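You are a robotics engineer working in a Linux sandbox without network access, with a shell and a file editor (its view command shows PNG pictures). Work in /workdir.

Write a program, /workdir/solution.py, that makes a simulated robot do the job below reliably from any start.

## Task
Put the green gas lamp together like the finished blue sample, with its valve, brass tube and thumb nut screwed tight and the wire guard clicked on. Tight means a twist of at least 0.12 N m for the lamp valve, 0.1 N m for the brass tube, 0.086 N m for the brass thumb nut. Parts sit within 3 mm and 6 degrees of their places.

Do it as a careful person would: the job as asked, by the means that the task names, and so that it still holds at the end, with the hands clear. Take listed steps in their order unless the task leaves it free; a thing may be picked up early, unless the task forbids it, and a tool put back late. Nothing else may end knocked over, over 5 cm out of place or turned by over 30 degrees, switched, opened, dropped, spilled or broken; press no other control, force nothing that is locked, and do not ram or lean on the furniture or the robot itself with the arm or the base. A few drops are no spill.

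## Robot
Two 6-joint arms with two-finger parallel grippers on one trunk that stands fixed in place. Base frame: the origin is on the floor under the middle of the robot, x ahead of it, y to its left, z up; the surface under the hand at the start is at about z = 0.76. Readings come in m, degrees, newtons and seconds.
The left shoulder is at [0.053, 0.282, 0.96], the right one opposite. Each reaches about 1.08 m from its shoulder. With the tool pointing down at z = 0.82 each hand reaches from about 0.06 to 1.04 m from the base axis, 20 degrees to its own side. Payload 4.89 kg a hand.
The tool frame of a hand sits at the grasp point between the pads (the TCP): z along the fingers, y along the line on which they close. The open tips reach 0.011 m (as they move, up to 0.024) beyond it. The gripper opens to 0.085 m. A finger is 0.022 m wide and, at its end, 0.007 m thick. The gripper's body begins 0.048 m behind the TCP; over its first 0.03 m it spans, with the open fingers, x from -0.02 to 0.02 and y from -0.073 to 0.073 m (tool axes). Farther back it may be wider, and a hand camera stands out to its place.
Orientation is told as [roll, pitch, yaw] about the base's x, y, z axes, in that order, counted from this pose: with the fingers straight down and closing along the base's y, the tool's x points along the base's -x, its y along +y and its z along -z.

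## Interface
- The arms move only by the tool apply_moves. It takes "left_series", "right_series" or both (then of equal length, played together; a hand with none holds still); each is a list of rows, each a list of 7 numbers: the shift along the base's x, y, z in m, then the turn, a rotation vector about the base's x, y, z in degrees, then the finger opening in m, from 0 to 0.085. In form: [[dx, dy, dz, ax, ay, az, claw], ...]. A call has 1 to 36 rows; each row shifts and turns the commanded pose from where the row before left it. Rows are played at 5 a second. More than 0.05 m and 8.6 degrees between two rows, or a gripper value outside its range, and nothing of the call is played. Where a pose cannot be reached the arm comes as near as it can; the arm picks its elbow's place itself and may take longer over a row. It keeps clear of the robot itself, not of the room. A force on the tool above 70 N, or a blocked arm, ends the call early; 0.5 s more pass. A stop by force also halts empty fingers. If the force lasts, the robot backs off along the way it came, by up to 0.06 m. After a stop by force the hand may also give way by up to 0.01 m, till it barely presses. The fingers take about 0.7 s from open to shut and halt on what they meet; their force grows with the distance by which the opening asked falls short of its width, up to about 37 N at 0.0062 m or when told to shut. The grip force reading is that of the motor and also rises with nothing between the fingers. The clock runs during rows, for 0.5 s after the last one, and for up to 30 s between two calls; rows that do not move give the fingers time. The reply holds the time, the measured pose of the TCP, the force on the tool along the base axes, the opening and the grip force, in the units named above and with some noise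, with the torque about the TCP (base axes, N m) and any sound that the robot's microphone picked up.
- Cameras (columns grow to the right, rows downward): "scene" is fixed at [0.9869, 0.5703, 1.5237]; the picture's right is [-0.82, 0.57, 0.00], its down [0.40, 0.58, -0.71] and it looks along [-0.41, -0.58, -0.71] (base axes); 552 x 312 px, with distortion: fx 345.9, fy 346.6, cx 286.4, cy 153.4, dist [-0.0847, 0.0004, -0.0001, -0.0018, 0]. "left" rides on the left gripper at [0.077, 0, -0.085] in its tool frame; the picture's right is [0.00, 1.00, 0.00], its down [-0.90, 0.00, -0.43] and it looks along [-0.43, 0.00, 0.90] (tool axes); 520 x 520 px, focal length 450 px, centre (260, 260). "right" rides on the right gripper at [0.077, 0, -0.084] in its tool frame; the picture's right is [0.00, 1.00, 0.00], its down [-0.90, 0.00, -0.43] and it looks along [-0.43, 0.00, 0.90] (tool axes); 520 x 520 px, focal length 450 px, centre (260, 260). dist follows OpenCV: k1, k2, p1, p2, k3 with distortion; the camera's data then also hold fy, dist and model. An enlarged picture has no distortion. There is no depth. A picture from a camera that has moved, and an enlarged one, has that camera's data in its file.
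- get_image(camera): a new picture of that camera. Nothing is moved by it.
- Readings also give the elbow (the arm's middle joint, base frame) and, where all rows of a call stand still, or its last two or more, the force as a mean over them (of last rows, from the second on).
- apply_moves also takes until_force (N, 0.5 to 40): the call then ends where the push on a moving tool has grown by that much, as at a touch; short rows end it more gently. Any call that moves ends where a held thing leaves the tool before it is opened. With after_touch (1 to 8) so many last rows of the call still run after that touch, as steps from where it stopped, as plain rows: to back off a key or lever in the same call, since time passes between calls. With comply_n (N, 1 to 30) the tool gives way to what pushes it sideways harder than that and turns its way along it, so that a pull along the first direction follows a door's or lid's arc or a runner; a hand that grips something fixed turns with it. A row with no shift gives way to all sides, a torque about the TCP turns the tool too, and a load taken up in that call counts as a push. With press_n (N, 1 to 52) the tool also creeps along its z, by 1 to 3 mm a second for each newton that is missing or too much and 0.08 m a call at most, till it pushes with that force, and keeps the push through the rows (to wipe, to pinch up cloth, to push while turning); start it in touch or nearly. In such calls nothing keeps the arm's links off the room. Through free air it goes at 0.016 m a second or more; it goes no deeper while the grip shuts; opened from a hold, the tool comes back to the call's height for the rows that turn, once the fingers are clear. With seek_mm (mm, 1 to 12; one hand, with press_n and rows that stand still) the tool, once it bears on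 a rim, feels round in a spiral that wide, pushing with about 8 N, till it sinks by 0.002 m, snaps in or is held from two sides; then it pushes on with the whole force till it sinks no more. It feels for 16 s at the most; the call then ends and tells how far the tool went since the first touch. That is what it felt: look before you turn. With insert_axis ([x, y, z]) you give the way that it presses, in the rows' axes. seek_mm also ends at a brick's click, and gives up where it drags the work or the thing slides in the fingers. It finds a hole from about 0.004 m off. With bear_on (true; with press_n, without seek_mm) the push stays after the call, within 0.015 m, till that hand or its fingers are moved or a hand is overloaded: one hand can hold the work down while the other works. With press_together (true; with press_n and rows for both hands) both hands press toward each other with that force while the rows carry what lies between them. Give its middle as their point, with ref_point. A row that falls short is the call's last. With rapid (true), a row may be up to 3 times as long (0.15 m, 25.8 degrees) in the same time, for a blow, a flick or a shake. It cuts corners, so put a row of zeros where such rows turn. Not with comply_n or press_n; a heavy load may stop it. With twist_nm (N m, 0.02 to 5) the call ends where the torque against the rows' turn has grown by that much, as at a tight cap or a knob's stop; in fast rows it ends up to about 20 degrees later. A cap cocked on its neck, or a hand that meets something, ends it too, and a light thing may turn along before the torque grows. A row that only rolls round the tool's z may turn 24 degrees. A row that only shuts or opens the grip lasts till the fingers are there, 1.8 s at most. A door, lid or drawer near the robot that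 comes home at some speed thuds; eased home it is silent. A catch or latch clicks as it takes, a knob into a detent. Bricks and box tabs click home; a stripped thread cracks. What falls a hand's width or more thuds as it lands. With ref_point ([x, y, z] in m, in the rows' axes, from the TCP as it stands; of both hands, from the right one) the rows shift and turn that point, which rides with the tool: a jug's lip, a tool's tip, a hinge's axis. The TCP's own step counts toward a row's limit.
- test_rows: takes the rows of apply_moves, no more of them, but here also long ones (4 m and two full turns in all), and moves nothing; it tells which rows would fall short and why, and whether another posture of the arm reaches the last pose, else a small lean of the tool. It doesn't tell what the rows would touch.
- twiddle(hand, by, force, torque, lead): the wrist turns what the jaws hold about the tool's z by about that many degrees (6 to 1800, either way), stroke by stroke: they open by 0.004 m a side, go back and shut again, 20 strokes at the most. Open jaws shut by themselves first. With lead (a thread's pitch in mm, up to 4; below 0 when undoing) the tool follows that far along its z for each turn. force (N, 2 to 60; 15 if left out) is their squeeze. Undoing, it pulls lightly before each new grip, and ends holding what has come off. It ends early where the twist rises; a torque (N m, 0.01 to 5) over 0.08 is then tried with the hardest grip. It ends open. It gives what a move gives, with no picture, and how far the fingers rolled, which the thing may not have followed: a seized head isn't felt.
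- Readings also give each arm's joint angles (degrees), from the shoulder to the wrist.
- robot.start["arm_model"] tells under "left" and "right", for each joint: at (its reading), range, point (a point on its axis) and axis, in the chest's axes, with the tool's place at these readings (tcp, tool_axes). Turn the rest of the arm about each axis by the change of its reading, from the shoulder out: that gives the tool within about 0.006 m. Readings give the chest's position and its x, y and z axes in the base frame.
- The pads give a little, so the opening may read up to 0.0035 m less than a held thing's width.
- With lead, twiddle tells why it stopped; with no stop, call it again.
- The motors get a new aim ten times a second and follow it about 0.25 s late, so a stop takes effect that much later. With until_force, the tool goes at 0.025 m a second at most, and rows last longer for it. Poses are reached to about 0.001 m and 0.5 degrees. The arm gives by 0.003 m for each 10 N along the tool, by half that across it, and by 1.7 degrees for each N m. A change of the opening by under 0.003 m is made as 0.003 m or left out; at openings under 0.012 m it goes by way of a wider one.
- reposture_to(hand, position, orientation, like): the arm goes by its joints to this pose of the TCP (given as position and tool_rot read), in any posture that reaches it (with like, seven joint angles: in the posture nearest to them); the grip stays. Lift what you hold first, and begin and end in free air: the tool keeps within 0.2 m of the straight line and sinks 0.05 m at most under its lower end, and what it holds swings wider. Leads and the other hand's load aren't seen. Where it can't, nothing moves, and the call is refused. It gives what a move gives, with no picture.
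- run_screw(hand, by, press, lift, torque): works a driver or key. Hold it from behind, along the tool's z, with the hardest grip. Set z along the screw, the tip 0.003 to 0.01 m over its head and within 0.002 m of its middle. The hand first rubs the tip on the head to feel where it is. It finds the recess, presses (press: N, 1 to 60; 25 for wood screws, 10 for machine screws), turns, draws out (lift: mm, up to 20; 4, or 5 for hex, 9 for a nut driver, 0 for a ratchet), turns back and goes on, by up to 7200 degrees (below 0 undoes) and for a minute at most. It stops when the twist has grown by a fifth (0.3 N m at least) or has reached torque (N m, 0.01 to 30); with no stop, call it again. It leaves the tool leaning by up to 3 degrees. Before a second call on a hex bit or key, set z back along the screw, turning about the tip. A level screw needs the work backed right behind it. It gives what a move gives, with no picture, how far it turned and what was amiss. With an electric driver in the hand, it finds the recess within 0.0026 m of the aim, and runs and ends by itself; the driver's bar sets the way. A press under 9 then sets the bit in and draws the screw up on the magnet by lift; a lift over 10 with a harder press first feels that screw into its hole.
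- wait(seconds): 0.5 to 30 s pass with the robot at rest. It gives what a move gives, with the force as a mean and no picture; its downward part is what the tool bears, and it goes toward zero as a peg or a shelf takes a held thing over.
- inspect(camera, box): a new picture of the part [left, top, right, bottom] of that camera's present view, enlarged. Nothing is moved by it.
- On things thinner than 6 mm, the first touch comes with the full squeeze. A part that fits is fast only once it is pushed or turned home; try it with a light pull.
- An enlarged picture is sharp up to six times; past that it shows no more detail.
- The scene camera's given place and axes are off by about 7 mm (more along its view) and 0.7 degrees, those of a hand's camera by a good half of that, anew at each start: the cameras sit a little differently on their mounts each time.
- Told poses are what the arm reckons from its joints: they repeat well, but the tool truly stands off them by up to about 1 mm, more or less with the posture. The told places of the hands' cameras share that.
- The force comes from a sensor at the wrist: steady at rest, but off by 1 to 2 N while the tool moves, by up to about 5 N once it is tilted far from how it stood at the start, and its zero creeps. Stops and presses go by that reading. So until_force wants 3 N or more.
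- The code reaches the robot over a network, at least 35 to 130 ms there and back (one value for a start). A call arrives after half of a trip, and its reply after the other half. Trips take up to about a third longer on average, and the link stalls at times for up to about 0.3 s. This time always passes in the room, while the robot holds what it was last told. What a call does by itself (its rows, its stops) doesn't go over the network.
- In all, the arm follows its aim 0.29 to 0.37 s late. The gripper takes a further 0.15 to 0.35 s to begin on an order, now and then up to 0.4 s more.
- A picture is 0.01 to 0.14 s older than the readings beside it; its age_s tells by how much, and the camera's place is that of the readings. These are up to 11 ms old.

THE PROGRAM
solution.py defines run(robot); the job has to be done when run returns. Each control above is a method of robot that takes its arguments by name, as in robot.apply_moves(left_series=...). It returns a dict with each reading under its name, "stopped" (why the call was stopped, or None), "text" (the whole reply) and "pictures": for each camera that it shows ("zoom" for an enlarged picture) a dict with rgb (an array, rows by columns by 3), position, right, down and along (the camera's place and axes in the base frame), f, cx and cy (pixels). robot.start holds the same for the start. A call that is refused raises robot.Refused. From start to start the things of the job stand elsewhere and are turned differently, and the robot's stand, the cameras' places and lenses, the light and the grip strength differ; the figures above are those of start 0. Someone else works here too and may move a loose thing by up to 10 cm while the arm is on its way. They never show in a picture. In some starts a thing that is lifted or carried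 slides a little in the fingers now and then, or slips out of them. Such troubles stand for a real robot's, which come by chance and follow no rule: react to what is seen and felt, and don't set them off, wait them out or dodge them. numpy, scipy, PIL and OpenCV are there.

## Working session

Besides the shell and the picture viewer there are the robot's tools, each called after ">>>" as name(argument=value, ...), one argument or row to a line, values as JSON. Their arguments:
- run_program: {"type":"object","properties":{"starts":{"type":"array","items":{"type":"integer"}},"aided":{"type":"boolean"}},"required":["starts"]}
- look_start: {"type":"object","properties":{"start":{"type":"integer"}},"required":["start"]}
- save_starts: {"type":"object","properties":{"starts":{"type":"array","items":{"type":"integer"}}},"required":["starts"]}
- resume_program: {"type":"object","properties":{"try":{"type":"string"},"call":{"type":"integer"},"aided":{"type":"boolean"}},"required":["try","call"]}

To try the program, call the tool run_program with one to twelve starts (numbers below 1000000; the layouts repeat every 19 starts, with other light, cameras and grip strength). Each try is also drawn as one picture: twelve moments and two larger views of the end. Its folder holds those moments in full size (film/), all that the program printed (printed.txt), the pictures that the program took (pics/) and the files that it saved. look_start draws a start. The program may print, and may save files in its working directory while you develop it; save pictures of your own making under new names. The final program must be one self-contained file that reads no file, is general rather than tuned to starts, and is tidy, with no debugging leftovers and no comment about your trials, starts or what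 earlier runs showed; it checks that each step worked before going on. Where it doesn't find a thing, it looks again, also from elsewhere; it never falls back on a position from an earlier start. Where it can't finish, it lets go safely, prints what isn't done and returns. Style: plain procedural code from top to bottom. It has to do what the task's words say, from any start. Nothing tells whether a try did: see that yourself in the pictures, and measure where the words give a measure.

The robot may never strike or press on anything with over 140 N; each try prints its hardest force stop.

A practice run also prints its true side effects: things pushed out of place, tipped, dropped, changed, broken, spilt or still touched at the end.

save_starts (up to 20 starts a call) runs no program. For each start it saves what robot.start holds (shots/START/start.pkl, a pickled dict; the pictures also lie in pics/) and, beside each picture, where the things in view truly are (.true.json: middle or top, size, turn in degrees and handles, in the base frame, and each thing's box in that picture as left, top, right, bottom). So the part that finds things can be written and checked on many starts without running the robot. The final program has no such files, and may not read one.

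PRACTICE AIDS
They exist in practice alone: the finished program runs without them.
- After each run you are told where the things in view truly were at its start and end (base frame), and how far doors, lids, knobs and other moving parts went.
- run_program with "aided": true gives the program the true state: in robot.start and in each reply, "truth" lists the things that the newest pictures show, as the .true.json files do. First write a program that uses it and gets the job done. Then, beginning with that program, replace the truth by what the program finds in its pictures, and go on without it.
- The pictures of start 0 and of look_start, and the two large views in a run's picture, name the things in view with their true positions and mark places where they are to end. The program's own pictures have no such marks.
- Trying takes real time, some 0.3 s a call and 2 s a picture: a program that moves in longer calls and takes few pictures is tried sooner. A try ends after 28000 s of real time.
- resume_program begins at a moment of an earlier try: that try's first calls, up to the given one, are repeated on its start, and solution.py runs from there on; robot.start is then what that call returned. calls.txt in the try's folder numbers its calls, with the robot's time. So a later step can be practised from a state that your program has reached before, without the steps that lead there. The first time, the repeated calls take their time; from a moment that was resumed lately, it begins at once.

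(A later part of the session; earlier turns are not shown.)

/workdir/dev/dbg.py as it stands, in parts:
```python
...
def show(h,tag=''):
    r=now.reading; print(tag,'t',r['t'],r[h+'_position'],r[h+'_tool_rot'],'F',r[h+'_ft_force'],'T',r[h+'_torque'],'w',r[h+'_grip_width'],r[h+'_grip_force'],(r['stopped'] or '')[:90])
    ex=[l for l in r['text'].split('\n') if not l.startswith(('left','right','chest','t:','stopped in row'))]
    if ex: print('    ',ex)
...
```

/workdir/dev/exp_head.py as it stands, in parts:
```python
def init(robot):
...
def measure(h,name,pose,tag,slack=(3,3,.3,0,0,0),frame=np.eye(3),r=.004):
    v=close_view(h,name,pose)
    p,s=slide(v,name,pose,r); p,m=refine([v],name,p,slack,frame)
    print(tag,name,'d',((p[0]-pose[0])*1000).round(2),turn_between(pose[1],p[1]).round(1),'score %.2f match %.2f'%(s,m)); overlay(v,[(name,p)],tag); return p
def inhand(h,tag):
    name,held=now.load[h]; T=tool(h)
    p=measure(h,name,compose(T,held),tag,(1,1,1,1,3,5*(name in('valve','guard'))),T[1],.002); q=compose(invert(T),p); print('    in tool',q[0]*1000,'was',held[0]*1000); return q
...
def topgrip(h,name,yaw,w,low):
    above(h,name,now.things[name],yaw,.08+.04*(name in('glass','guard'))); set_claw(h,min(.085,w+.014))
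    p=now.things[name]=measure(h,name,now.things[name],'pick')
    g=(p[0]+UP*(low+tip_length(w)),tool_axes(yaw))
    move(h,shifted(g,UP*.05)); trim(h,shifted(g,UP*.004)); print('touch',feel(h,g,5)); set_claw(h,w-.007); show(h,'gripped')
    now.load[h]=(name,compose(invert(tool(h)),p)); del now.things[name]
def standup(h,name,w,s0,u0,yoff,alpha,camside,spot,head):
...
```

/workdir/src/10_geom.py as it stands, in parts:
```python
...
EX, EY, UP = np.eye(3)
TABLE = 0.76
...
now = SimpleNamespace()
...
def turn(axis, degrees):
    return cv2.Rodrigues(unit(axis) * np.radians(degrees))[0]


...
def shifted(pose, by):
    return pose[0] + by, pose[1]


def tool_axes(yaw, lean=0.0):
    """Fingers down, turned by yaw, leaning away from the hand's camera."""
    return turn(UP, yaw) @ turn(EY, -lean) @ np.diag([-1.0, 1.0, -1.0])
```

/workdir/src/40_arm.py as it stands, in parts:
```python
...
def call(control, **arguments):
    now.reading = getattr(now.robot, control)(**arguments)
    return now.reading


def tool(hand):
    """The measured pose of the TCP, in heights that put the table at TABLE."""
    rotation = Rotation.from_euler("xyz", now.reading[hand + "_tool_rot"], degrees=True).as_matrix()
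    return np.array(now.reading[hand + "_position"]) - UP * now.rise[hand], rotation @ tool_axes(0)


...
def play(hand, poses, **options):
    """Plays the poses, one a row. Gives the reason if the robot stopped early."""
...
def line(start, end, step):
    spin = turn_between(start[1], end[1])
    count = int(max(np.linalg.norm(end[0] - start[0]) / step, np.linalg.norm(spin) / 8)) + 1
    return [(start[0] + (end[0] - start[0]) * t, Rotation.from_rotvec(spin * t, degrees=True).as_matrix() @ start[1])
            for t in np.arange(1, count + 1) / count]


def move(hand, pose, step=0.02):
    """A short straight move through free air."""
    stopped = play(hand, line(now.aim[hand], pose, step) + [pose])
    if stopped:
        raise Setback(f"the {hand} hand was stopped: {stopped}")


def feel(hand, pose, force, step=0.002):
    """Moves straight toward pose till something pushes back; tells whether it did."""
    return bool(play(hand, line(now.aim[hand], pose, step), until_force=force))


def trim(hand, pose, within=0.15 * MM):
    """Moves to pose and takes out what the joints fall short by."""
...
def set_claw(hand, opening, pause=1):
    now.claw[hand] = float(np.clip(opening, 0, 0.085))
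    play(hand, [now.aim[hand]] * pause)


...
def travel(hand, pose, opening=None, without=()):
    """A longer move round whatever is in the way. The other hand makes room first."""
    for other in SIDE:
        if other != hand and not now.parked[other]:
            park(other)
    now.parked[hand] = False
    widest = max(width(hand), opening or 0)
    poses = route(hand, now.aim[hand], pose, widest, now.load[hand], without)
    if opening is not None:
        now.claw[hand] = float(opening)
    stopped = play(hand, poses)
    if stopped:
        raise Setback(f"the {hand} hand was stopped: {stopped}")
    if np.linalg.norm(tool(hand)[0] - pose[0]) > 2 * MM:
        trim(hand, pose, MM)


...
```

```bash
cd /workdir; cat src/50_camera.py dev/mk.sh dev/dbg.py dev/exp_head.py dev/mont.py dev/vis.py; tail -60 solution.py
```

```text
# ---------------------------------------------------------------- taking pictures

CAMERA_AT = np.array([0.077, 0, -0.085])
CAMERA_AXES = np.array([[0, -0.9026, -0.4305], [1, 0, 0], [0, -0.4305, 0.9026]])


def middle_of(name, pose):
    return pose[0] + pose[1][:, 2] * MIDDLE[name]


def blot(view, mask, points):
    """Fills in the part of the picture that the points span."""
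    points = points[(points - view["at"]) @ view["axes"][:, 2] > 0.01]
    if len(points) > 2:
        cv2.fillConvexPoly(mask, cv2.convexHull(np.clip(project(view, points), -2e4, 2e4).astype(np.int32)), 1)


def hull_of(name, pose, grown=0.0):
    """For each of a thing's solids, points round it."""
    ring = np.array([heading(a) for a in range(0, 360, 20)])
    return [(np.vstack([ring * (r + grown) + UP * (s + way * grown) for r, s in body["profile"] for way in (-1, 1)])
             @ body["axes"].T + body["origin"]) @ pose[1].T + pose[0] for body in SHAPES[name]]


def mounted(told, mount):
    """A camera's place and axes, corrected by how it sits on its mount."""
    return compose(told, (mount[:3], Rotation.from_rotvec(mount[3:]).as_matrix()))


def view_from(hand, picture):
    axes = Rotation.from_matrix(np.stack([picture["right"], picture["down"], picture["along"]], 1)).as_matrix()
    told = np.array(picture["position"]) - UP * now.rise[hand], axes
    at, axes = mounted(told, now.mount[hand])
    view = dict(told=told, at=at, axes=axes, f=picture["f"], centre=np.array([picture["cx"], picture["cy"]]) - 0.5,
                rgb=picture["rgb"], image=np.log(picture["rgb"].astype(np.float32) + 30), tool=tool(hand),
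                opening=width(hand), holding=now.load[hand] and now.load[hand][0],
                fingers=np.zeros((520, 520), np.float32), load=np.zeros((520, 520), np.float32))
    half, tip, grown = width(hand) / MM / 2, tip_length(width(hand)) / MM, 0.6 if now.calibrated[hand] else 5
    for side in (-1, 1):
        for x, ys, zs in ((11, (half, half + 7.5), (tip - 38, tip)), (11, (half, half + 14), (tip - 38, tip - 5)),
                          (19, (half - 2, half + 36), (tip - 62, tip - 33))):
            box = np.array([(a * (x + grown), side * (y + b * grown), z + c * grown)
                            for a in (-1, 1) for y, b in zip(ys, (-1, 1)) for z, c in zip(zs, (-1, 1))]) * MM
            blot(view, view["fingers"], box @ view["tool"][1].T + view["tool"][0])
    if view["holding"]:
        for points in hull_of(view["holding"], compose(view["tool"], now.load[hand][1]), 2 * MM):
            blot(view, view["load"], points)
    return view


def wide_view(hand):
    return view_from(hand, now.robot.get_image(camera=hand)["pictures"][hand])


def close_view(hand, name, pose, spare=0.006):
    """An enlarged picture of a part where it is thought to be."""
    at, axes = mounted(compose(tool(hand), (CAMERA_AT, CAMERA_AXES)), now.mount[hand])
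    points = np.vstack(hull_of(name, pose, spare)[1 if name == "cartridge" else 0:])
    pixels = np.clip(project(dict(at=at, axes=axes, f=450, centre=260), points), 0, 520)
    size = int(np.clip(np.ptp(pixels, axis=0).max(), 88, 500))
    corner = np.clip((pixels.min(0) + pixels.max(0) - size) / 2, 0, 520 - size).astype(int)
    box = [*corner.tolist(), *(corner + size).tolist()]
    return view_from(hand, now.robot.inspect(camera=hand, box=box)["pictures"]["zoom"])
#!/bin/bash
cd /workdir; cat src/10_geom.py src/20_models.py src/30_fit.py src/40_arm.py src/50_camera.py dev/dbg.py dev/exp_head.py - > solution.py; python3 -m py_compile solution.py


# ---- DEBUG
import pickle
np.set_printoptions(precision=4,suppress=True,linewidth=200)
def show(h,tag=''):
    r=now.reading; print(tag,'t',r['t'],r[h+'_position'],r[h+'_tool_rot'],'F',r[h+'_ft_force'],'T',r[h+'_torque'],'w',r[h+'_grip_width'],r[h+'_grip_force'],(r['stopped'] or '')[:90])
    ex=[l for l in r['text'].split('\n') if not l.startswith(('left','right','chest','t:','stopped in row'))]
    if ex: print('    ',ex)
def overlay(view,fits,tag):
    now.shot=getattr(now,'shot',0)+1
    img=cv2.resize(view['rgb'][:,:,::-1],None,fx=1.5,fy=1.5)
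    for name,pose in fits:
        for p in edges_in(view,name,pose)[1]: cv2.circle(img,tuple(np.round((p+.5)*1.5*4-2).astype(int)),5,(0,255,255),-1,cv2.LINE_AA,2)
    for k in ('fingers','load'):
        cs,_=cv2.findContours(cv2.resize(view[k],None,fx=1.5,fy=1.5).astype(np.uint8),cv2.RETR_LIST,cv2.CHAIN_APPROX_SIMPLE); cv2.drawContours(img,cs,-1,(255,0,255),1)
    cv2.imwrite('o%03d_%s.jpg'%(now.shot,tag),img)
def init(robot):
    now.robot=robot; now.reading=robot.start; now.rise={h:0. for h in SIDE}
    now.aim={h:tool(h) for h in SIDE}; now.claw={h:min(.085,width(h)) if now.reading[h+'_grip_force']<8 else 0. for h in SIDE}
    now.load={h:None for h in SIDE}; now.parked={h:True for h in SIDE}; now.calibrated={h:True for h in SIDE}
    now.mount={'right':np.r_[np.array([-1.5848,-5.1744,-3.2863])*MM,np.radians([0.2789,-0.0844,-0.1866])],'left':np.r_[np.array([1.5634,-1.1693,2.8639])*MM,np.radians([-0.315,0.1885,0.0428])]}
    now.clutter=[]; now.near_edge=0.58; now.table_outline=np.array([[.58,-.8],[1.4,-.8],[1.4,.38],[.58,.38]],np.float32)
    up=lambda x,y:(np.array([x,y,0.76]),np.eye(3))
    def ly(at,z,x): z=unit(z); y=unit(np.cross(z,x)); return np.array(at),np.stack([np.cross(y,z),y,z],1)
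    now.things=dict(cartridge=up(.74,-.0192),sample=up(.845,-.29),nut=up(.7175,-.2392),burner=up(.6282,-.3238),mantle=up(.627,-.0913),holder=up(.6485,.1144),hood=up(.7508,.1486),glass=up(.7198,.2538),
      tube=ly([.7453,-.1767,.7685],[.6481,.7615,0],[0,0,-1]),valve=ly([.61,.0263,.7759],[.9,-.4359,0],[.4273,.8789,-.212]),guard=ly([.8518,.1403,.7932],[.3805,.9161,-.1268],[-.0484,-.1172,-.9919]))
def measure(h,name,pose,tag,slack=(3,3,.3,0,0,0),frame=np.eye(3),r=.004):
    v=close_view(h,name,pose)
    p,s=slide(v,name,pose,r); p,m=refine([v],name,p,slack,frame)
    print(tag,name,'d',((p[0]-pose[0])*1000).round(2),turn_between(pose[1],p[1]).round(1),'score %.2f match %.2f'%(s,m)); overlay(v,[(name,p)],tag); return p
def inhand(h,tag):
    name,held=now.load[h]; T=tool(h)
    p=measure(h,name,compose(T,held),tag,(1,1,1,1,3,5*(name in('valve','guard'))),T[1],.002); q=compose(invert(T),p); print('    in tool',q[0]*1000,'was',held[0]*1000); return q
def above(h,name,pose,yaw,dz=.08,dx=.05):
    R=tool_axes(yaw); travel(h,(middle_of(name,pose)+UP*dz-R[:,0]*dx,R))
def topgrip(h,name,yaw,w,low):
    above(h,name,now.things[name],yaw,.08+.04*(name in('glass','guard'))); set_claw(h,min(.085,w+.014))
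    p=now.things[name]=measure(h,name,now.things[name],'pick')
    g=(p[0]+UP*(low+tip_length(w)),tool_axes(yaw))
    move(h,shifted(g,UP*.05)); trim(h,shifted(g,UP*.004)); print('touch',feel(h,g,5)); set_claw(h,w-.007); show(h,'gripped')
    now.load[h]=(name,compose(invert(tool(h)),p)); del now.things[name]
def standup(h,name,w,s0,u0,yoff,alpha,camside,spot,head):
    p=now.things[name]
    def grasp(p):
        a=p[1][:,2]; y=unit(cross(UP,a)); u=cross(a,y); al=np.radians(alpha)
        z=-(a*np.sin(al)+u*np.cos(al)); yy=y*camside
        c=p[0]+a*(s0+.011*np.cos(al))+u*(u0+.011*abs(np.sin(al)))+y*yoff*np.sign(y@p[1][:,0])
        return c-z*tip_length(w),np.stack([cross(yy,z),yy,z],1)
    g=grasp(p); print('clear',clearance(h,g,w+.014,posts(name)),joints_for(h,g))
    travel(h,shifted(g,-g[1][:,2]*.07),w+.014)
    p=measure(h,name,p,'lying',(3,3,.3,2,2,5)); g=grasp(p)
    move(h,shifted(g,-g[1][:,2]*.04)); print('touch',feel(h,g,5,.004)); set_claw(h,w-.007); show(h,'gripped')
    held=compose(invert(tool(h)),p); now.load[h]=(name,held); del now.things[name]
    move(h,shifted(now.aim[h],UP*.04)); held=inhand(h,'held')
    best=None
    for yaw in range(0,360,10):
        t=compose((np.array([*spot,.76]),turn(UP,yaw)),invert(held)); c=clearance(h,t,w+.014,posts(),now.load[h]); j=joints_for(h,t)
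        sc=min(c,.02)-abs(j[5])*1e-5-abs(j[4]-90)*2e-5
        if best is None or sc>best[0]: best=(sc,c,t,yaw,j)
    _,c,t,yaw,j=best; print('put',c,j)
    travel(h,shifted(t,UP*.04)); inhand(h,'held2'); move(h,shifted(t,UP*.004)); print('touch',feel(h,shifted(t,-UP*.004),4,.001),(tool(h)[0]-t[0])*1000); show(h)
    now.things[name]=(np.array([*spot,.76]),turn(UP,yaw)); now.load[h]=None
    set_claw(h,w+.016); move(h,shifted(now.aim[h],-t[1][:,2]*.05+UP*.01)); now.things[name]=measure(h,name,now.things[name],'stood',(3,3,1,2,2,10))
import sys,cv2,numpy as np
def mont(files,out,cols=3,size=520):
    ims=[]
    for f in files:
        i=cv2.imread(f) if isinstance(f,str) else f
        s=size/max(i.shape[:2]); i=cv2.resize(i,None,fx=s,fy=s,interpolation=cv2.INTER_AREA if s<1 else cv2.INTER_CUBIC)
        c=np.zeros((size,size,3),np.uint8); c[:i.shape[0],:i.shape[1]]=i[:size,:size]
        if isinstance(f,str): cv2.putText(c,f.split('/')[-1][:-4],(4,14),0,0.45,(0,255,255),1)
        ims.append(c)
    while len(ims)%cols: ims.append(ims[0]*0)
    cv2.imwrite(out,np.vstack([np.hstack(ims[r:r+cols]) for r in range(0,len(ims),cols)]))
if __name__=='__main__':
    mont(sys.argv[3:],'/workdir/pics/m.png',int(sys.argv[1]),int(sys.argv[2]))
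import sys,pickle,types
for f in ['10_geom','20_models','30_fit']: exec(open(f'/workdir/src/{f}.py').read())
np.set_printoptions(precision=4,suppress=True,linewidth=200)
def mkview(P,cal=np.zeros(6)):
    A=np.stack([P['right'],P['down'],P['along']],1); U,_,V=np.linalg.svd(A); A=U@V
    return dict(at=P['position']+A@cal[:3],axes=A@Rotation.from_rotvec(cal[3:]).as_matrix(),f=P['f'],centre=np.array([P['cx'],P['cy']])-0.5,
      image=np.log(P['rgb'].astype(np.float32)+30),hidden=np.zeros((520,520),np.float32),rgb=P['rgb'],P=P)
def draw(view,name,pose,img=None,col=(0,255,255)):
    img=cv2.resize(view['rgb'][:,:,::-1],None,fx=2,fy=2) if img is None else img
    for p in edges_in(view,name,pose)[1]: cv2.circle(img,tuple(np.round((p+.5)*2*4-2).astype(int)),6,col,-1,cv2.LINE_AA,2)
    return img
    now.mount={'right':np.r_[np.array([-1.5848,-5.1744,-3.2863])*MM,np.radians([0.2789,-0.0844,-0.1866])],'left':np.r_[np.array([1.5634,-1.1693,2.8639])*MM,np.radians([-0.315,0.1885,0.0428])]}
    now.clutter=[]; now.near_edge=0.58; now.table_outline=np.array([[.58,-.8],[1.4,-.8],[1.4,.38],[.58,.38]],np.float32)
    up=lambda x,y:(np.array([x,y,0.76]),np.eye(3))
    def ly(at,z,x): z=unit(z); y=unit(np.cross(z,x)); return np.array(at),np.stack([np.cross(y,z),y,z],1)
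    now.things=dict(cartridge=up(.74,-.0192),sample=up(.845,-.29),nut=up(.7175,-.2392),burner=up(.6282,-.3238),mantle=up(.627,-.0913),holder=up(.6485,.1144),hood=up(.7508,.1486),glass=up(.7198,.2538),
      tube=ly([.7453,-.1767,.7685],[.6481,.7615,0],[0,0,-1]),valve=ly([.61,.0263,.7759],[.9,-.4359,0],[.4273,.8789,-.212]),guard=ly([.8518,.1403,.7932],[.3805,.9161,-.1268],[-.0484,-.1172,-.9919]))
def measure(h,name,pose,tag,slack=(3,3,.3,0,0,0),frame=np.eye(3),r=.004):
    v=close_view(h,name,pose)
    p,s=slide(v,name,pose,r); p,m=refine([v],name,p,slack,frame)
    print(tag,name,'d',((p[0]-pose[0])*1000).round(2),turn_between(pose[1],p[1]).round(1),'score %.2f match %.2f'%(s,m)); overlay(v,[(name,p)],tag); return p
def inhand(h,tag):
    name,held=now.load[h]; T=tool(h)
    p=measure(h,name,compose(T,held),tag,(1,1,1,1,3,5*(name in('valve','guard'))),T[1],.002); q=compose(invert(T),p); print('    in tool',q[0]*1000,'was',held[0]*1000); return q
def above(h,name,pose,yaw,dz=.08,dx=.05):
    R=tool_axes(yaw); travel(h,(middle_of(name,pose)+UP*dz-R[:,0]*dx,R))
def topgrip(h,name,yaw,w,low):
    above(h,name,now.things[name],yaw,.08+.04*(name in('glass','guard'))); set_claw(h,min(.085,w+.014))
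    p=now.things[name]=measure(h,name,now.things[name],'pick')
    g=(p[0]+UP*(low+tip_length(w)),tool_axes(yaw))
    move(h,shifted(g,UP*.05)); trim(h,shifted(g,UP*.004)); print('touch',feel(h,g,5)); set_claw(h,w-.007); show(h,'gripped')
    now.load[h]=(name,compose(invert(tool(h)),p)); del now.things[name]
def standup(h,name,w,s0,u0,yoff,alpha,camside,spot,head):
    p=now.things[name]
    def grasp(p):
        a=p[1][:,2]; y=unit(cross(UP,a)); u=cross(a,y); al=np.radians(alpha)
        z=-(a*np.sin(al)+u*np.cos(al)); yy=y*camside
        c=p[0]+a*(s0+.011*np.cos(al))+u*(u0+.011*abs(np.sin(al)))+y*yoff*np.sign(y@p[1][:,0])
        return c-z*tip_length(w),np.stack([cross(yy,z),yy,z],1)
    g=grasp(p); print('clear',clearance(h,g,w+.014,posts(name)),joints_for(h,g))
    travel(h,shifted(g,-g[1][:,2]*.07),w+.014)
    p=measure(h,name,p,'lying',(3,3,.3,2,2,5)); g=grasp(p)
    move(h,shifted(g,-g[1][:,2]*.04)); print('touch',feel(h,g,5,.004)); set_claw(h,w-.007); show(h,'gripped')
    held=compose(invert(tool(h)),p); now.load[h]=(name,held); del now.things[name]
    move(h,shifted(now.aim[h],UP*.04)); held=inhand(h,'held')
    best=None
    for yaw in range(0,360,10):
        t=compose((np.array([*spot,.76]),turn(UP,yaw)),invert(held)); c=clearance(h,t,w+.014,posts(),now.load[h]); j=joints_for(h,t)
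        sc=min(c,.02)-abs(j[5])*1e-5-abs(j[4]-90)*2e-5
        if best is None or sc>best[0]: best=(sc,c,t,yaw,j)
    _,c,t,yaw,j=best; print('put',c,j)
    travel(h,shifted(t,UP*.04)); inhand(h,'held2'); move(h,shifted(t,UP*.004)); print('touch',feel(h,shifted(t,-UP*.004),4,.001),(tool(h)[0]-t[0])*1000); show(h)
    now.things[name]=(np.array([*spot,.76]),turn(UP,yaw)); now.load[h]=None
    set_claw(h,w+.016); move(h,shifted(now.aim[h],-t[1][:,2]*.05+UP*.01)); now.things[name]=measure(h,name,now.things[name],'stood',(3,3,1,2,2,10))
def run(robot):
    init(robot); h='right'
    p=now.things['cartridge']; above(h,'cartridge',p,-70); set_claw(h,.026)
    p=measure(h,'cartridge',p,'cart'); g=(p[0]+UP*(.097+.0245),tool_axes(-70))
    move(h,shifted(g,UP*.02)); feel(h,g,4); set_claw(h,0)
    move(h,shifted(g,UP*.01),.003)
    t=(g[0]+[.055,-.01,0],tool_axes(-30)); move(h,shifted(t,UP*.01),.01)
    feel(h,shifted(t,-UP*.001),7,.001); set_claw(h,.026); move(h,shifted(t,UP*.05))
    now.things['cartridge']=measure(h,'cartridge',shifted(p,t[0]-g[0]),'cart2')
    h='left'
    standup(h,'valve',.0455,.003,-.012,.0068,36,1,(.615,.02),0)
    p=now.things['valve']; k=p[1][:,0]; yaw=np.degrees(np.arctan2(k[1],k[0])); yaw=(yaw+90)%180-90
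    topgrip(h,'valve',yaw,.032,.0265); move(h,shifted(now.aim[h],UP*.04)); held=inhand(h,'held')
    above(h,'cartridge',now.things['cartridge'],-110,.1,.06); c=now.things['cartridge']=measure(h,'cartridge',now.things['cartridge'],'target'); held2=inhand(h,'held')
    R=tool_axes(-110); seat=(c[0]+UP*.096-R@now.load[h][1][0],R)
    move(h,shifted(seat,UP*.03)); trim(h,shifted(seat,UP*.009)); show(h,'hover'); print(seat[0])
    print('touch',feel(h,shifted(seat,-UP*.002),5,.001),(tool(h)[0]-seat[0])*1000); show(h,'touch')
```

```bash
cd /workdir; ls runs runs/009_start5; cat runs/009_start5/printed.txt; tail -12 runs/009_start5/calls.txt; python3 dev/mont.py 4 480 runs/009_start5/o*.jpg
```

```text
runs:
002_start5
003_start5
004_start5
005_start5
006_start5
007_start20
007_start21
007_start25
007_start27
007_start28
007_start31
007_start33
007_start37
008_start5
009_start5

runs/009_start5:
calls.txt
film
film.png
o001_cart.jpg
o002_cart2.jpg
o003_lying.jpg
o004_held.jpg
o005_held2.jpg
o006_stood.jpg
o007_pick.jpg
o008_held.jpg
o009_target.jpg
o010_held.jpg
pics
printed.txt
solution.py
cart cartridge d [ 0.2  -0.   -0.24] [ 0.  0. -0.] score 0.67 match 0.90
cart2 cartridge d [0.26 0.45 0.01] [-0.  0. -0.] score 0.73 match 0.90
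clear 0.018841801519661135 [24.0361 61.8812 45.641  71.5358 91.0616 -1.4615]
lying valve d [-0.24 -0.07 -0.08] [ 0.4 -0.6 -0. ] score 0.66 match 0.82
touch False
gripped t 36.8 [0.6344, 0.0219, 0.7874] [-0.3, 35.5, -25.8] F [-0.6, -0.7, 0.7] T [-0.03, -0.09, 0.05] w 0.0448 25.4 
held valve d [ 0.24  0.53 -0.24] [ 0.7 -0.1 -0. ] score 0.69 match 0.85
    in tool [12.7452 -6.1262 23.6459] was [12.8726 -6.7059 23.4414]
put 0.021186562539255747 [ 30.2571  51.0764 115.2867 218.811  106.7547  12.8546]
held2 valve d [12.6  -3.64 -0.2 ] [-0.   2.9  1.1] score 0.52 match 0.37
    in tool [ 5.4251 -8.2664 34.1304] was [12.8726 -6.7059 23.4414]
touch True [0.5049 0.4408 1.0818]
 t 46.4 [0.6049, 0.0285, 0.7852] [-0.5, -54.5, -8.8] F [0.0, 0.0, 0.7] T [0.13, 0.02, -0.13] w 0.0448 24.8 stopped in row 7 (left hand): the force on the tool changed by as much as was asked; the c
stood valve d [ 1.69 -0.09  0.41] [ 0.1 -0.3 -0.4] score 0.68 match 0.87
pick valve d [-0.02 -0.17  0.02] [0. 0. 0.] score 0.64 match 0.66
touch False
gripped t 65.9 [0.617, 0.0203, 0.8106] [0.1, 0.1, 70.0] F [-0.1, 0.1, 0.3] T [-0.02, -0.03, 0.01] w 0.0319 25.4 
held valve d [ 0.74 -0.17  0.14] [0.  0.2 0.6] score 0.59 match 0.73
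    in tool [ 0.4606 -0.7189 50.0208] was [ 0.5504  0.0303 50.1663]
target cartridge d [ 0.89 -0.68 -0.15] [ 0. -0. -0.] score 0.69 match 0.91
held valve d [ 0.95  0.41 -0.34] [ 0.  -0.3  0.8] score 0.61 match 0.73
    in tool [ 1.2524  0.7898 50.5071] was [ 0.5504  0.0303 50.1663]
hover t 82.4 [0.7958, -0.03, 0.9145] [0.5, -0.1, -110.1] F [-0.1, -0.2, -0.5] T [0.02, -0.02, 0.01] w 0.0319 25.4 
[ 0.7961 -0.0299  0.9058]
touch True [-1.1256  0.1375  4.9081]
touch t 84.8 [0.795, -0.0298, 0.9107] [0.6, 0.0, -110.1] F [-0.7, 0.2, -0.1] T [-0.02, -0.02, 0.0] w 0.0319 25.2 stopped in row 9 (left hand): the force on the tool changed by as much as was asked; the c
37 65.9 s apply_moves
38 67.5 s apply_moves
39 67.5 s inspect
40 75.4 s apply_moves
41 75.4 s inspect
42 75.6 s inspect
43 77.4 s apply_moves
44 79.0 s apply_moves
45 80.1 s apply_moves
46 81.2 s apply_moves
47 82.4 s apply_moves
48 84.8 s apply_moves
```

View /workdir/pics/m.png

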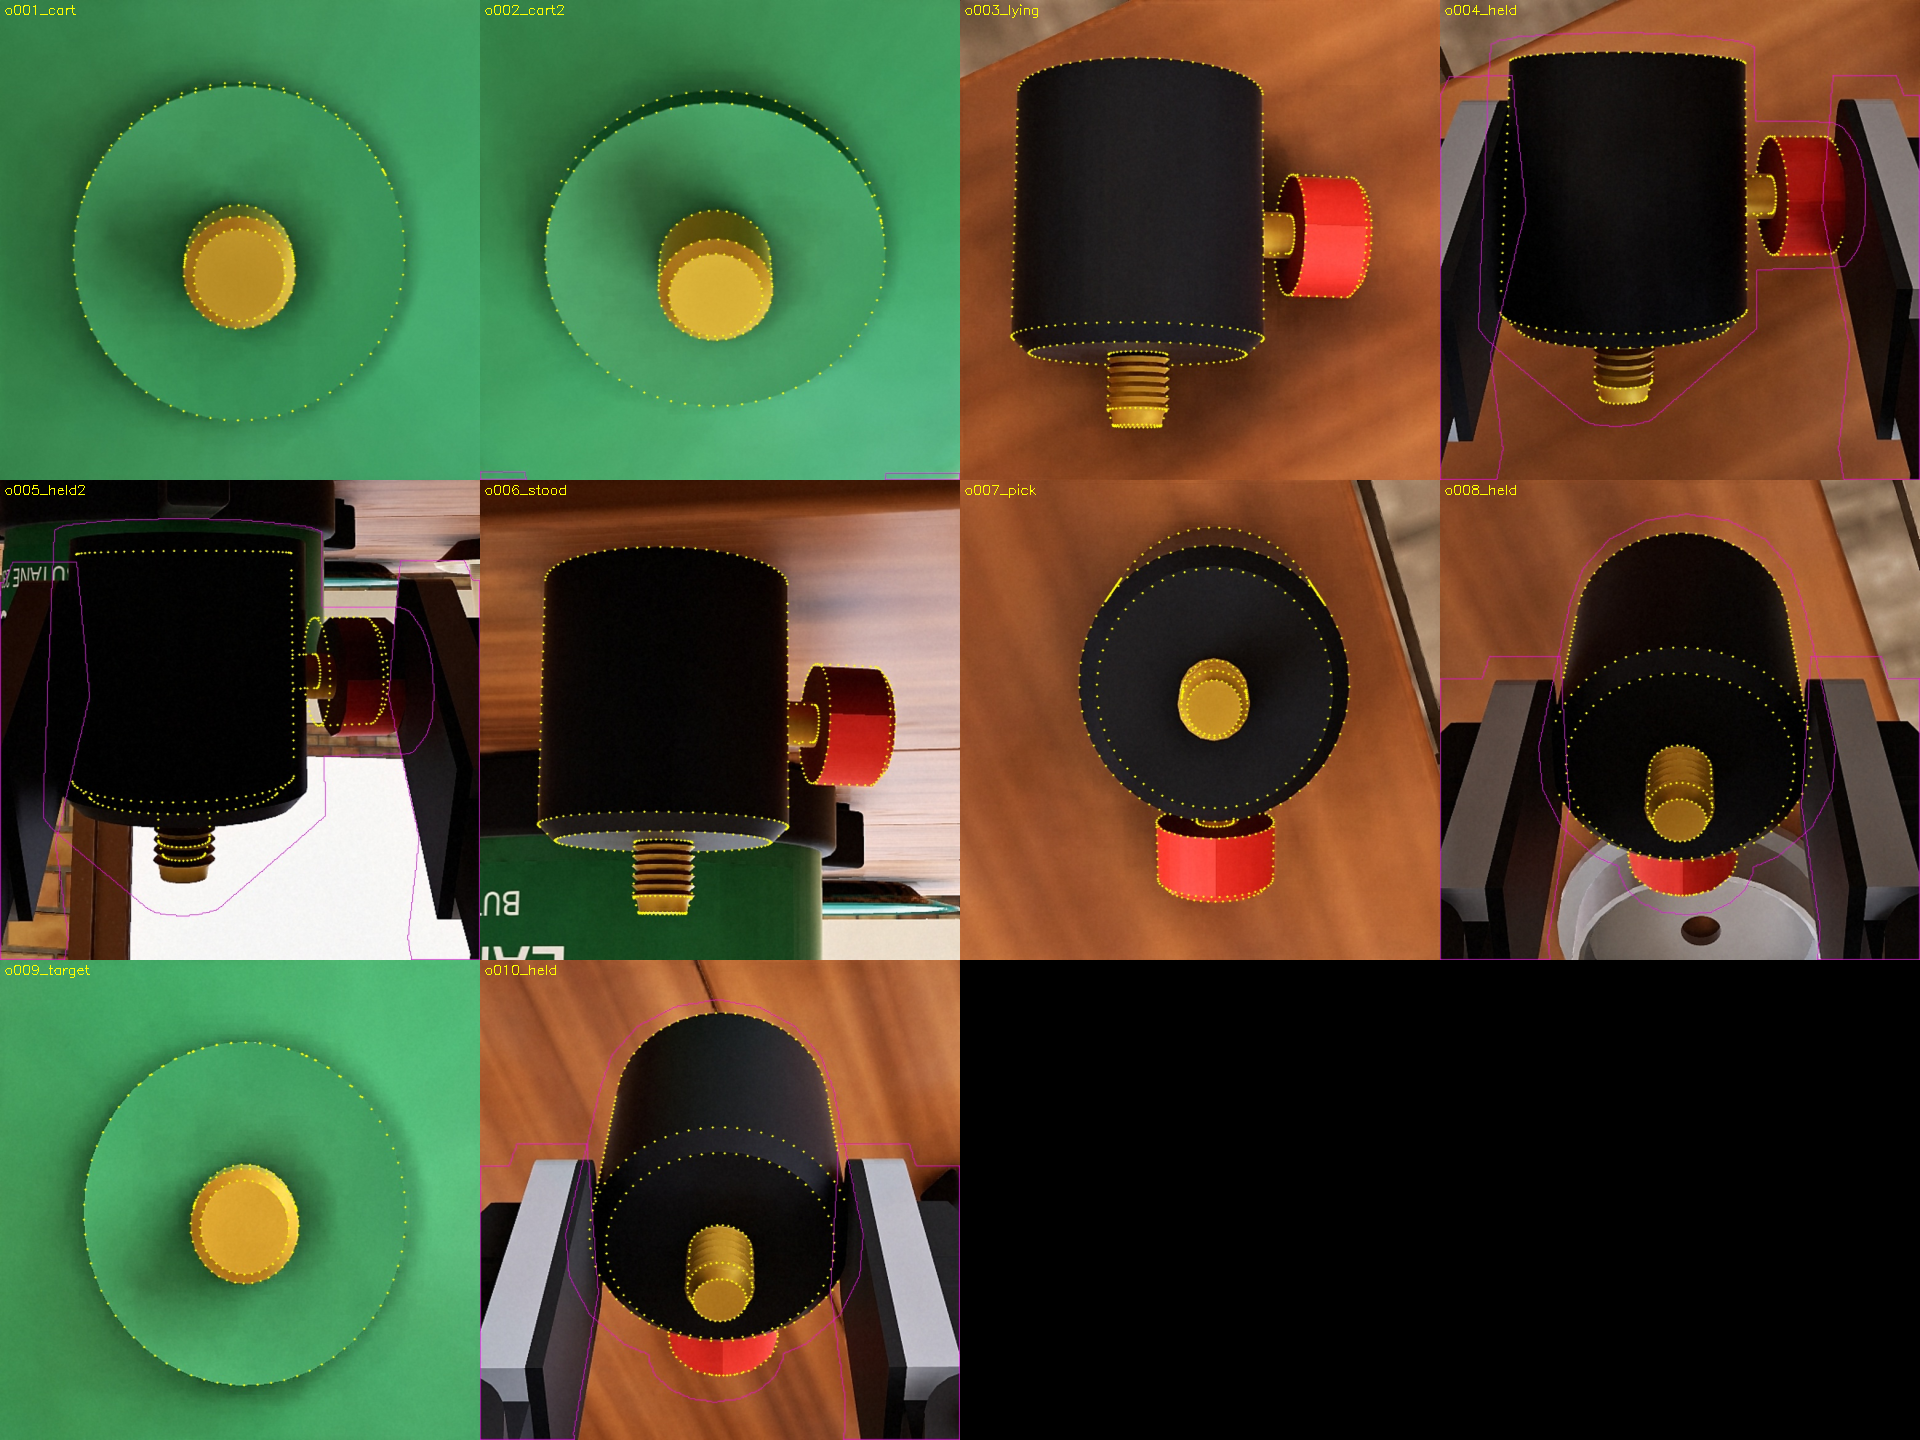

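View /workdir/start0/pics/000_scene.png

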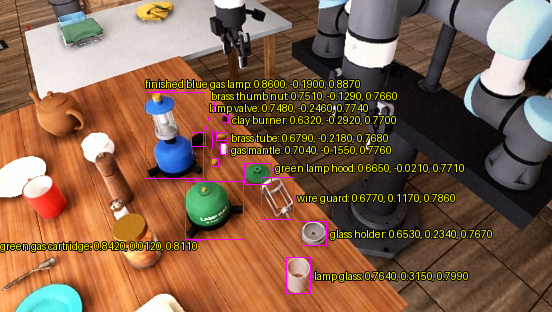

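```bash
cd /workdir; bash dev/mk.sh <<'E'
def tr(tag,*names):
    r=now.robot.get_image(camera='scene')
    for t in r.get('truth',[]):
        if any(n in t['name'] for n in names): print('   TRUE',tag,{k:v for k,v in t.items() if k not in('box',)})
def run(robot):
    init(robot); h='left'; now.claw[h]=.025
    r=robot.inspect(camera=h,box=[150,150,400,400]); print({k:v for k,v in r.items() if k not in('pictures','truth')})
    tr('0','valve','cartridge')
    for k in range(3):
        call('twiddle',hand=h,by=540,force=15,torque=.14,lead=1.0); show(h,'tw%d'%k); tr(k,'valve','cartridge')
    robot.get_image(camera=h)
E
```

```text
(no output)
```

>>> resume_program(
  try="009_start5",
  call=48,
  aided=true,
)

```text
start 5: the program ran to its end; ended at 194 s after 9 calls; force stops 0; side effects: none; picture: runs/010_start5/film.png
truly, at the start (base frame, m): green gas cartridge middle [0.755, -0.02, 0.811], turned -90.0 degrees; glass holder middle [0.647, 0.115, 0.767], turned -92.0 degrees; clay burner middle [0.628, -0.325, 0.77], turned 167.0 degrees; gas mantle middle [0.627, -0.092, 0.776], turned 33.0 degrees; lamp glass middle [0.719, 0.254, 0.799], turned 81.0 degrees; green lamp hood middle [0.75, 0.149, 0.771], turned 1.0 degrees; lamp valve middle [0.631, 0.023, 0.774], turned 64.0 degrees; brass tube middle [0.757, -0.164, 0.768], turned 51.0 degrees; wire guard middle [0.873, 0.192, 0.786], turned 67.0 degrees; brass thumb nut middle [0.718, -0.24, 0.766], turned -71.0 degrees; finished blue gas lamp middle [0.86, -0.29, 0.887], turned -90.0 degrees
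truly, at the end (base frame, m): green gas cartridge middle [0.808, -0.02, 0.811], turned -51.0 degrees; glass holder middle [0.647, 0.115, 0.767], turned -92.0 degrees; clay burner middle [0.628, -0.325, 0.77], turned 167.0 degrees; lamp glass middle [0.719, 0.254, 0.799], turned 81.0 degrees; green lamp hood middle [0.75, 0.149, 0.771], turned 1.0 degrees; lamp valve middle [0.795, -0.036, 0.878], turned -15.0 degrees; brass tube middle [0.757, -0.164, 0.768], turned 51.0 degrees; wire guard middle [0.873, 0.192, 0.786], turned 67.0 degrees; brass thumb nut middle [0.718, -0.24, 0.766], turned -71.0 degrees; marmalade jar middle [1.03, -0.05, 0.822], turned -90.0 degrees; finished blue gas lamp middle [0.86, -0.29, 0.887], turned -90.0 degrees; salt shaker middle [1.04, -0.17, 0.804], turned 90.0 degrees; pepper mill middle [1.02, -0.25, 0.85], turned 90.0 degrees; butter dish lid middle [1.06, 0.17, 0.804], turned 100.0 degrees; butter dish middle [1.06, 0.17, 0.768], turned 100.0 degrees; dial middle [0.92, 0.32, 0.808], turned to 0.0 degrees (shut 0.0, open 355.0)
truly, parts that move: dial turns from 0 (shut) to 355 (open) degrees: 0 at the start, 0 to 0 on the way, 0 at the end
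{'stopped': None, 'text': '2.08 times; it has an f, cx and cy of its own', '2.08 times; it has an f, cx and cy of its own': ''}
   TRUE 0 {'name': 'green gas cartridge', 'centre': [0.807, -0.02, 0.811], 'size': [0.16, 0.146, 0.103], 'yaw': -50.0, 'tilt': 0, 'foot_top_z': [0.76, 0.863]}
   TRUE 0 {'name': 'lamp valve', 'centre': [0.793, -0.036, 0.881], 'size': [0.032, 0.045, 0.043], 'yaw': -20.0, 'tilt': 0, 'foot_top_z': [0.86, 0.903]}
tw0 t 128.7 [0.7964, -0.03, 0.9093] [0.3, -0.2, -109.2] F [0.3, -0.3, -0.1] T [0.04, 0.05, 0.0] w 0.0475 0.0 
     ['fingers rolled: 540.0', 'strokes: 4']
   TRUE 0 {'name': 'green gas cartridge', 'centre': [0.809, -0.02, 0.811], 'size': [0.16, 0.146, 0.103], 'yaw': -51.0, 'tilt': 0, 'foot_top_z': [0.76, 0.863]}
   TRUE 0 {'name': 'lamp valve', 'centre': [0.799, -0.023, 0.88], 'size': [0.032, 0.045, 0.043], 'yaw': 161.0, 'tilt': 0, 'foot_top_z': [0.858, 0.901]}
tw1 t 181.0 [0.7972, -0.0299, 0.9079] [0.0, -0.4, -43.2] F [-0.1, 0.0, 0.1] T [0.01, -0.01, -0.01] w 0.0475 0.1 the twist at the wrist rose to the torque asked for
     ['fingers rolled: 486.0', 'strokes: 5', 'stopped: the twist at the wrist rose to the torque asked for']
   TRUE 1 {'name': 'green gas cartridge', 'centre': [0.808, -0.02, 0.811], 'size': [0.16, 0.146, 0.103], 'yaw': -51.0, 'tilt': 0, 'foot_top_z': [0.76, 0.863]}
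   TRUE 1 {'name': 'lamp valve', 'centre': [0.795, -0.036, 0.878], 'size': [0.032, 0.045, 0.043], 'yaw': -13.0, 'tilt': 0, 'foot_top_z': [0.856, 0.899]}
tw2 t 194.0 [0.7972, -0.0299, 0.908] [0.0, -0.4, -43.5] F [0.1, 0.1, 0.0] T [-0.01, 0.0, 0.0] w 0.0475 0.1 the twist at the wrist rose to the torque asked for
     ['fingers rolled: 0.0', 'strokes: 2', 'stopped: the twist at the wrist rose to the torque asked for']
   TRUE 2 {'name': 'green gas cartridge', 'centre': [0.808, -0.02, 0.811], 'size': [0.16, 0.146, 0.103], 'yaw': -51.0, 'tilt': 0, 'foot_top_z': [0.76, 0.863]}
   TRUE 2 {'name': 'lamp valve', 'centre': [0.795, -0.036, 0.878], 'size': [0.032, 0.045, 0.043], 'yaw': -15.0, 'tilt': 0, 'foot_top_z': [0.856, 0.899]}
```

```bash
cd /workdir; tail -11 runs/010_start5/calls.txt; cat >> dev/dbg.py <<'E'
def tr(tag,*names,cam='scene'):
    r=now.robot.get_image(camera=cam)
    for t in r.get('truth',[]):
        if any(n in t['name'] for n in names): print('   TRUE',tag,t['name'],t['centre'],'yaw',t['yaw'],'tilt',t['tilt'],t.get('foot_top_z'))
E
bash dev/mk.sh <<'E'
def run(robot):
    init(robot); h='left'
    a=now.aim[h]; print(robot.start.keys())
    call('wait',seconds=1); show(h,'free')
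    # the knob lies across the fingers: turn so that it is between them
    set_claw(h,0); call('wait',seconds=1); show(h,'shut')
    for k in range(1,9):
        play(h,[(a[0],turn(UP,-2*k)@a[1])]*3); call('wait',seconds=.5); r=now.reading; print(k,r[h+'_tool_rot'],r[h+'_torque'],r[h+'_ft_force'],[l for l in r['text'].split('\n') if 'sound' in l or 'micro' in l])
        if k%2==0: tr(k,'valve','cartridge')
E
```

```text
47 82.4 s apply_moves
48 84.8 s apply_moves
49 84.8 s inspect
50 84.9 s get_image
51 128.7 s twiddle
52 128.7 s get_image
53 181.0 s twiddle
54 181.0 s get_image
55 194.0 s twiddle
56 194.1 s get_image
57 194.1 s get_image
```

>>> resume_program(
  try="010_start5",
  call=54,
  aided=true,
)

```text
start 5: the program ran to its end; ended at 205 s after 23 calls; force stops 0; side effects: wj valve is still touched; picture: runs/011_start5/film.png
truly, at the start (base frame, m): green gas cartridge middle [0.755, -0.02, 0.811], turned -90.0 degrees; glass holder middle [0.647, 0.115, 0.767], turned -92.0 degrees; clay burner middle [0.628, -0.325, 0.77], turned 167.0 degrees; gas mantle middle [0.627, -0.092, 0.776], turned 33.0 degrees; lamp glass middle [0.719, 0.254, 0.799], turned 81.0 degrees; green lamp hood middle [0.75, 0.149, 0.771], turned 1.0 degrees; lamp valve middle [0.631, 0.023, 0.774], turned 64.0 degrees; brass tube middle [0.757, -0.164, 0.768], turned 51.0 degrees; wire guard middle [0.873, 0.192, 0.786], turned 67.0 degrees; brass thumb nut middle [0.718, -0.24, 0.766], turned -71.0 degrees; finished blue gas lamp middle [0.86, -0.29, 0.887], turned -90.0 degrees
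truly, at the end (base frame, m): green gas cartridge middle [0.809, -0.022, 0.811], turned -58.0 degrees; glass holder middle [0.647, 0.115, 0.767], turned -92.0 degrees; clay burner middle [0.628, -0.325, 0.77], turned 167.0 degrees; gas mantle middle [0.627, -0.092, 0.776], turned 33.0 degrees; lamp glass middle [0.719, 0.254, 0.799], turned 81.0 degrees; green lamp hood middle [0.75, 0.149, 0.771], turned 1.0 degrees; lamp valve middle [0.793, -0.035, 0.878], turned -28.0 degrees; brass tube middle [0.757, -0.164, 0.768], turned 51.0 degrees; wire guard middle [0.873, 0.192, 0.786], turned 67.0 degrees; brass thumb nut middle [0.718, -0.24, 0.766], turned -71.0 degrees; marmalade jar middle [1.03, -0.05, 0.822], turned -90.0 degrees; finished blue gas lamp middle [0.86, -0.29, 0.887], turned -90.0 degrees; salt shaker middle [1.04, -0.17, 0.804], turned 90.0 degrees; pepper mill middle [1.02, -0.25, 0.85], turned 90.0 degrees; butter dish lid middle [1.06, 0.17, 0.804], turned 100.0 degrees; butter dish middle [1.06, 0.17, 0.768], turned 100.0 degrees
dict_keys(['stopped', 'text', 't', 'left_position', 'left_tool_rot', 'left_ft_force', 'left_torque', 'left_grip_width', 'left_grip_force', 'left_joint angles', 'left_elbow', 'right_position', 'right_tool_rot', 'right_ft_force', 'right_torque', 'right_grip_width', 'right_grip_force', 'right_joint angles', 'right_elbow', 'chest position', 'chest axes', 'taken', 'truth', 'pictures', 'arm_model'])
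free t 182.6 [0.7971, -0.0299, 0.9078] [0.0, -0.4, -43.2] F [0.1, -0.1, 0.0] T [0.02, 0.02, 0.0] w 0.0475 0.0 
shut t 185.7 [0.7971, -0.0299, 0.9079] [0.0, -0.4, -43.1] F [0.3, 0.1, 0.4] T [0.0, 0.0, 0.03] w 0.0315 42.2 
1 [0.0, -0.4, -44.8] [0.02, 0.01, 0.21] [0.2, -0.1, -0.2] []
2 [0.0, -0.4, -47.1] [-0.02, -0.01, 0.2] [0.1, 0.1, 0.1] []
   TRUE 2 green gas cartridge [0.808, -0.02, 0.811] yaw -51.0 tilt 0 [0.76, 0.863]
   TRUE 2 lamp valve [0.795, -0.036, 0.878] yaw -17.0 tilt 0 [0.856, 0.899]
3 [0.0, -0.4, -48.8] [-0.02, -0.01, 0.21] [0.0, 0.1, -0.2] []
4 [0.0, -0.4, -51.0] [-0.04, -0.05, 0.19] [-0.2, 0.3, -0.2] []
   TRUE 4 green gas cartridge [0.808, -0.02, 0.811] yaw -51.0 tilt 0 [0.76, 0.863]
   TRUE 4 lamp valve [0.794, -0.036, 0.878] yaw -21.0 tilt 0 [0.856, 0.899]
5 [0.0, -0.4, -52.6] [-0.01, -0.04, 0.19] [-0.5, 0.6, -0.4] []
6 [0.0, -0.4, -54.8] [-0.07, -0.01, 0.24] [-0.3, 0.6, -0.1] []
   TRUE 6 green gas cartridge [0.809, -0.021, 0.811] yaw -54.0 tilt 0 [0.76, 0.863]
   TRUE 6 lamp valve [0.794, -0.036, 0.878] yaw -24.0 tilt 0 [0.856, 0.899]
7 [0.0, -0.4, -56.8] [-0.04, -0.03, 0.22] [-0.1, 0.2, -0.2] []
8 [0.0, -0.4, -58.9] [-0.04, 0.02, 0.23] [-0.2, 0.6, 0.0] []
   TRUE 8 green gas cartridge [0.809, -0.022, 0.811] yaw -58.0 tilt 0 [0.76, 0.863]
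   TRUE 8 lamp valve [0.793, -0.035, 0.878] yaw -28.0 tilt 0 [0.856, 0.899]
```

```bash
cd /workdir
python3 - <<'E'
import re
s=open('/workdir/src/40_arm.py').read()
s=s.replace("stopped = play(hand, line(now.aim[hand], pose, step) + [pose])","stopped = play(hand, line(now.aim[hand], pose, step) + [pose] * 2)")
s=s.replace("    stopped = play(hand, poses)\n","    stopped = play(hand, poses + [pose] * 2)\n")
open('/workdir/src/40_arm.py','w').write(s)
E
cat >> dev/exp_head.py <<'E'
SEAT=dict(valve=.096,holder=.130,tube=.133,burner=.159,mantle=.1695,glass=.133,guard=.133,hood=.221,nut=.242)
def snd(): return [l for l in now.reading['text'].split('\n') if not l.startswith(('left','right','chest','t:'))]
def put_on(h,yaw,target,clear,force=4):
    name,held=now.load[h]
    R=tool_axes(yaw); c=now.things[target]
    seat=(np.r_[c[0][:2],TABLE+SEAT[name]]-R@held[0],R)
    travel(h,shifted(seat,UP*(clear+.012)-R[:,0]*.055))
    c=now.things[target]=measure(h,target,c,'target',(2,2,.3,0,0,0)); held2=inhand(h,'held')
    seat=(np.r_[c[0][:2],TABLE+SEAT[name]]-R@held[0],R)
    move(h,shifted(seat,UP*(clear+.012))); trim(h,shifted(seat,UP*(clear+.003))); show(h,'hover')
    print('touch',feel(h,shifted(seat,-UP*.003),force,.0015),(tool(h)[0]-seat[0])*1000); show(h,'touch')
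    return seat
def letgo(h,w,up=.05):
    name=now.load[h][0]; now.things[name]=(np.r_[now.things['cartridge'][0][:2],TABLE+SEAT[name]],np.eye(3)); now.load[h]=None
    now.aim[h]=tool(h); set_claw(h,min(.085,w+.012)); move(h,shifted(now.aim[h],UP*up))
    now.things[name]=measure(h,name,now.things[name],'done',(2,2,3,2,2,0)); tr('done',name,cam=h)
def save(): pickle.dump((now.things,now.load,now.claw,now.parked),open('state.pkl','wb'))
def restore(f): now.things,now.load,now.claw,now.parked=pickle.load(open(f,'rb'))
E
bash dev/mk.sh <<'E'
def run(robot):
    init(robot); h='left'; a=now.aim[h]
    set_claw(h,0); move(h,shifted(a,UP*.01),.003); show(h,'lifted')
    t=(np.array([.742,-.012,a[0][2]]),a[1]); move(h,shifted(t,UP*.01),.01); feel(h,shifted(t,-UP*.002),8,.001); set_claw(h,.05); move(h,shifted(t,UP*.05))
    now.things['cartridge']=(np.array([.742,-.012,.76]),np.eye(3)); now.things['valve']=measure(h,'valve',(np.array([.742,-.012,.856]),turn(UP,-103)),'valve',(2,2,2,0,0,10))
    now.parked[h]=False
    topgrip(h,'holder',-60,.0563,.005); move(h,shifted(now.aim[h],UP*.04))
    put_on(h,-90,'valve',.009); letgo(h,.0563)
    save()
    h='right'
    standup(h,'tube',.017,.003,-.0065,0,36,1,(.62,-.2),0)
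    save()
E
```

```text
(no output)
```

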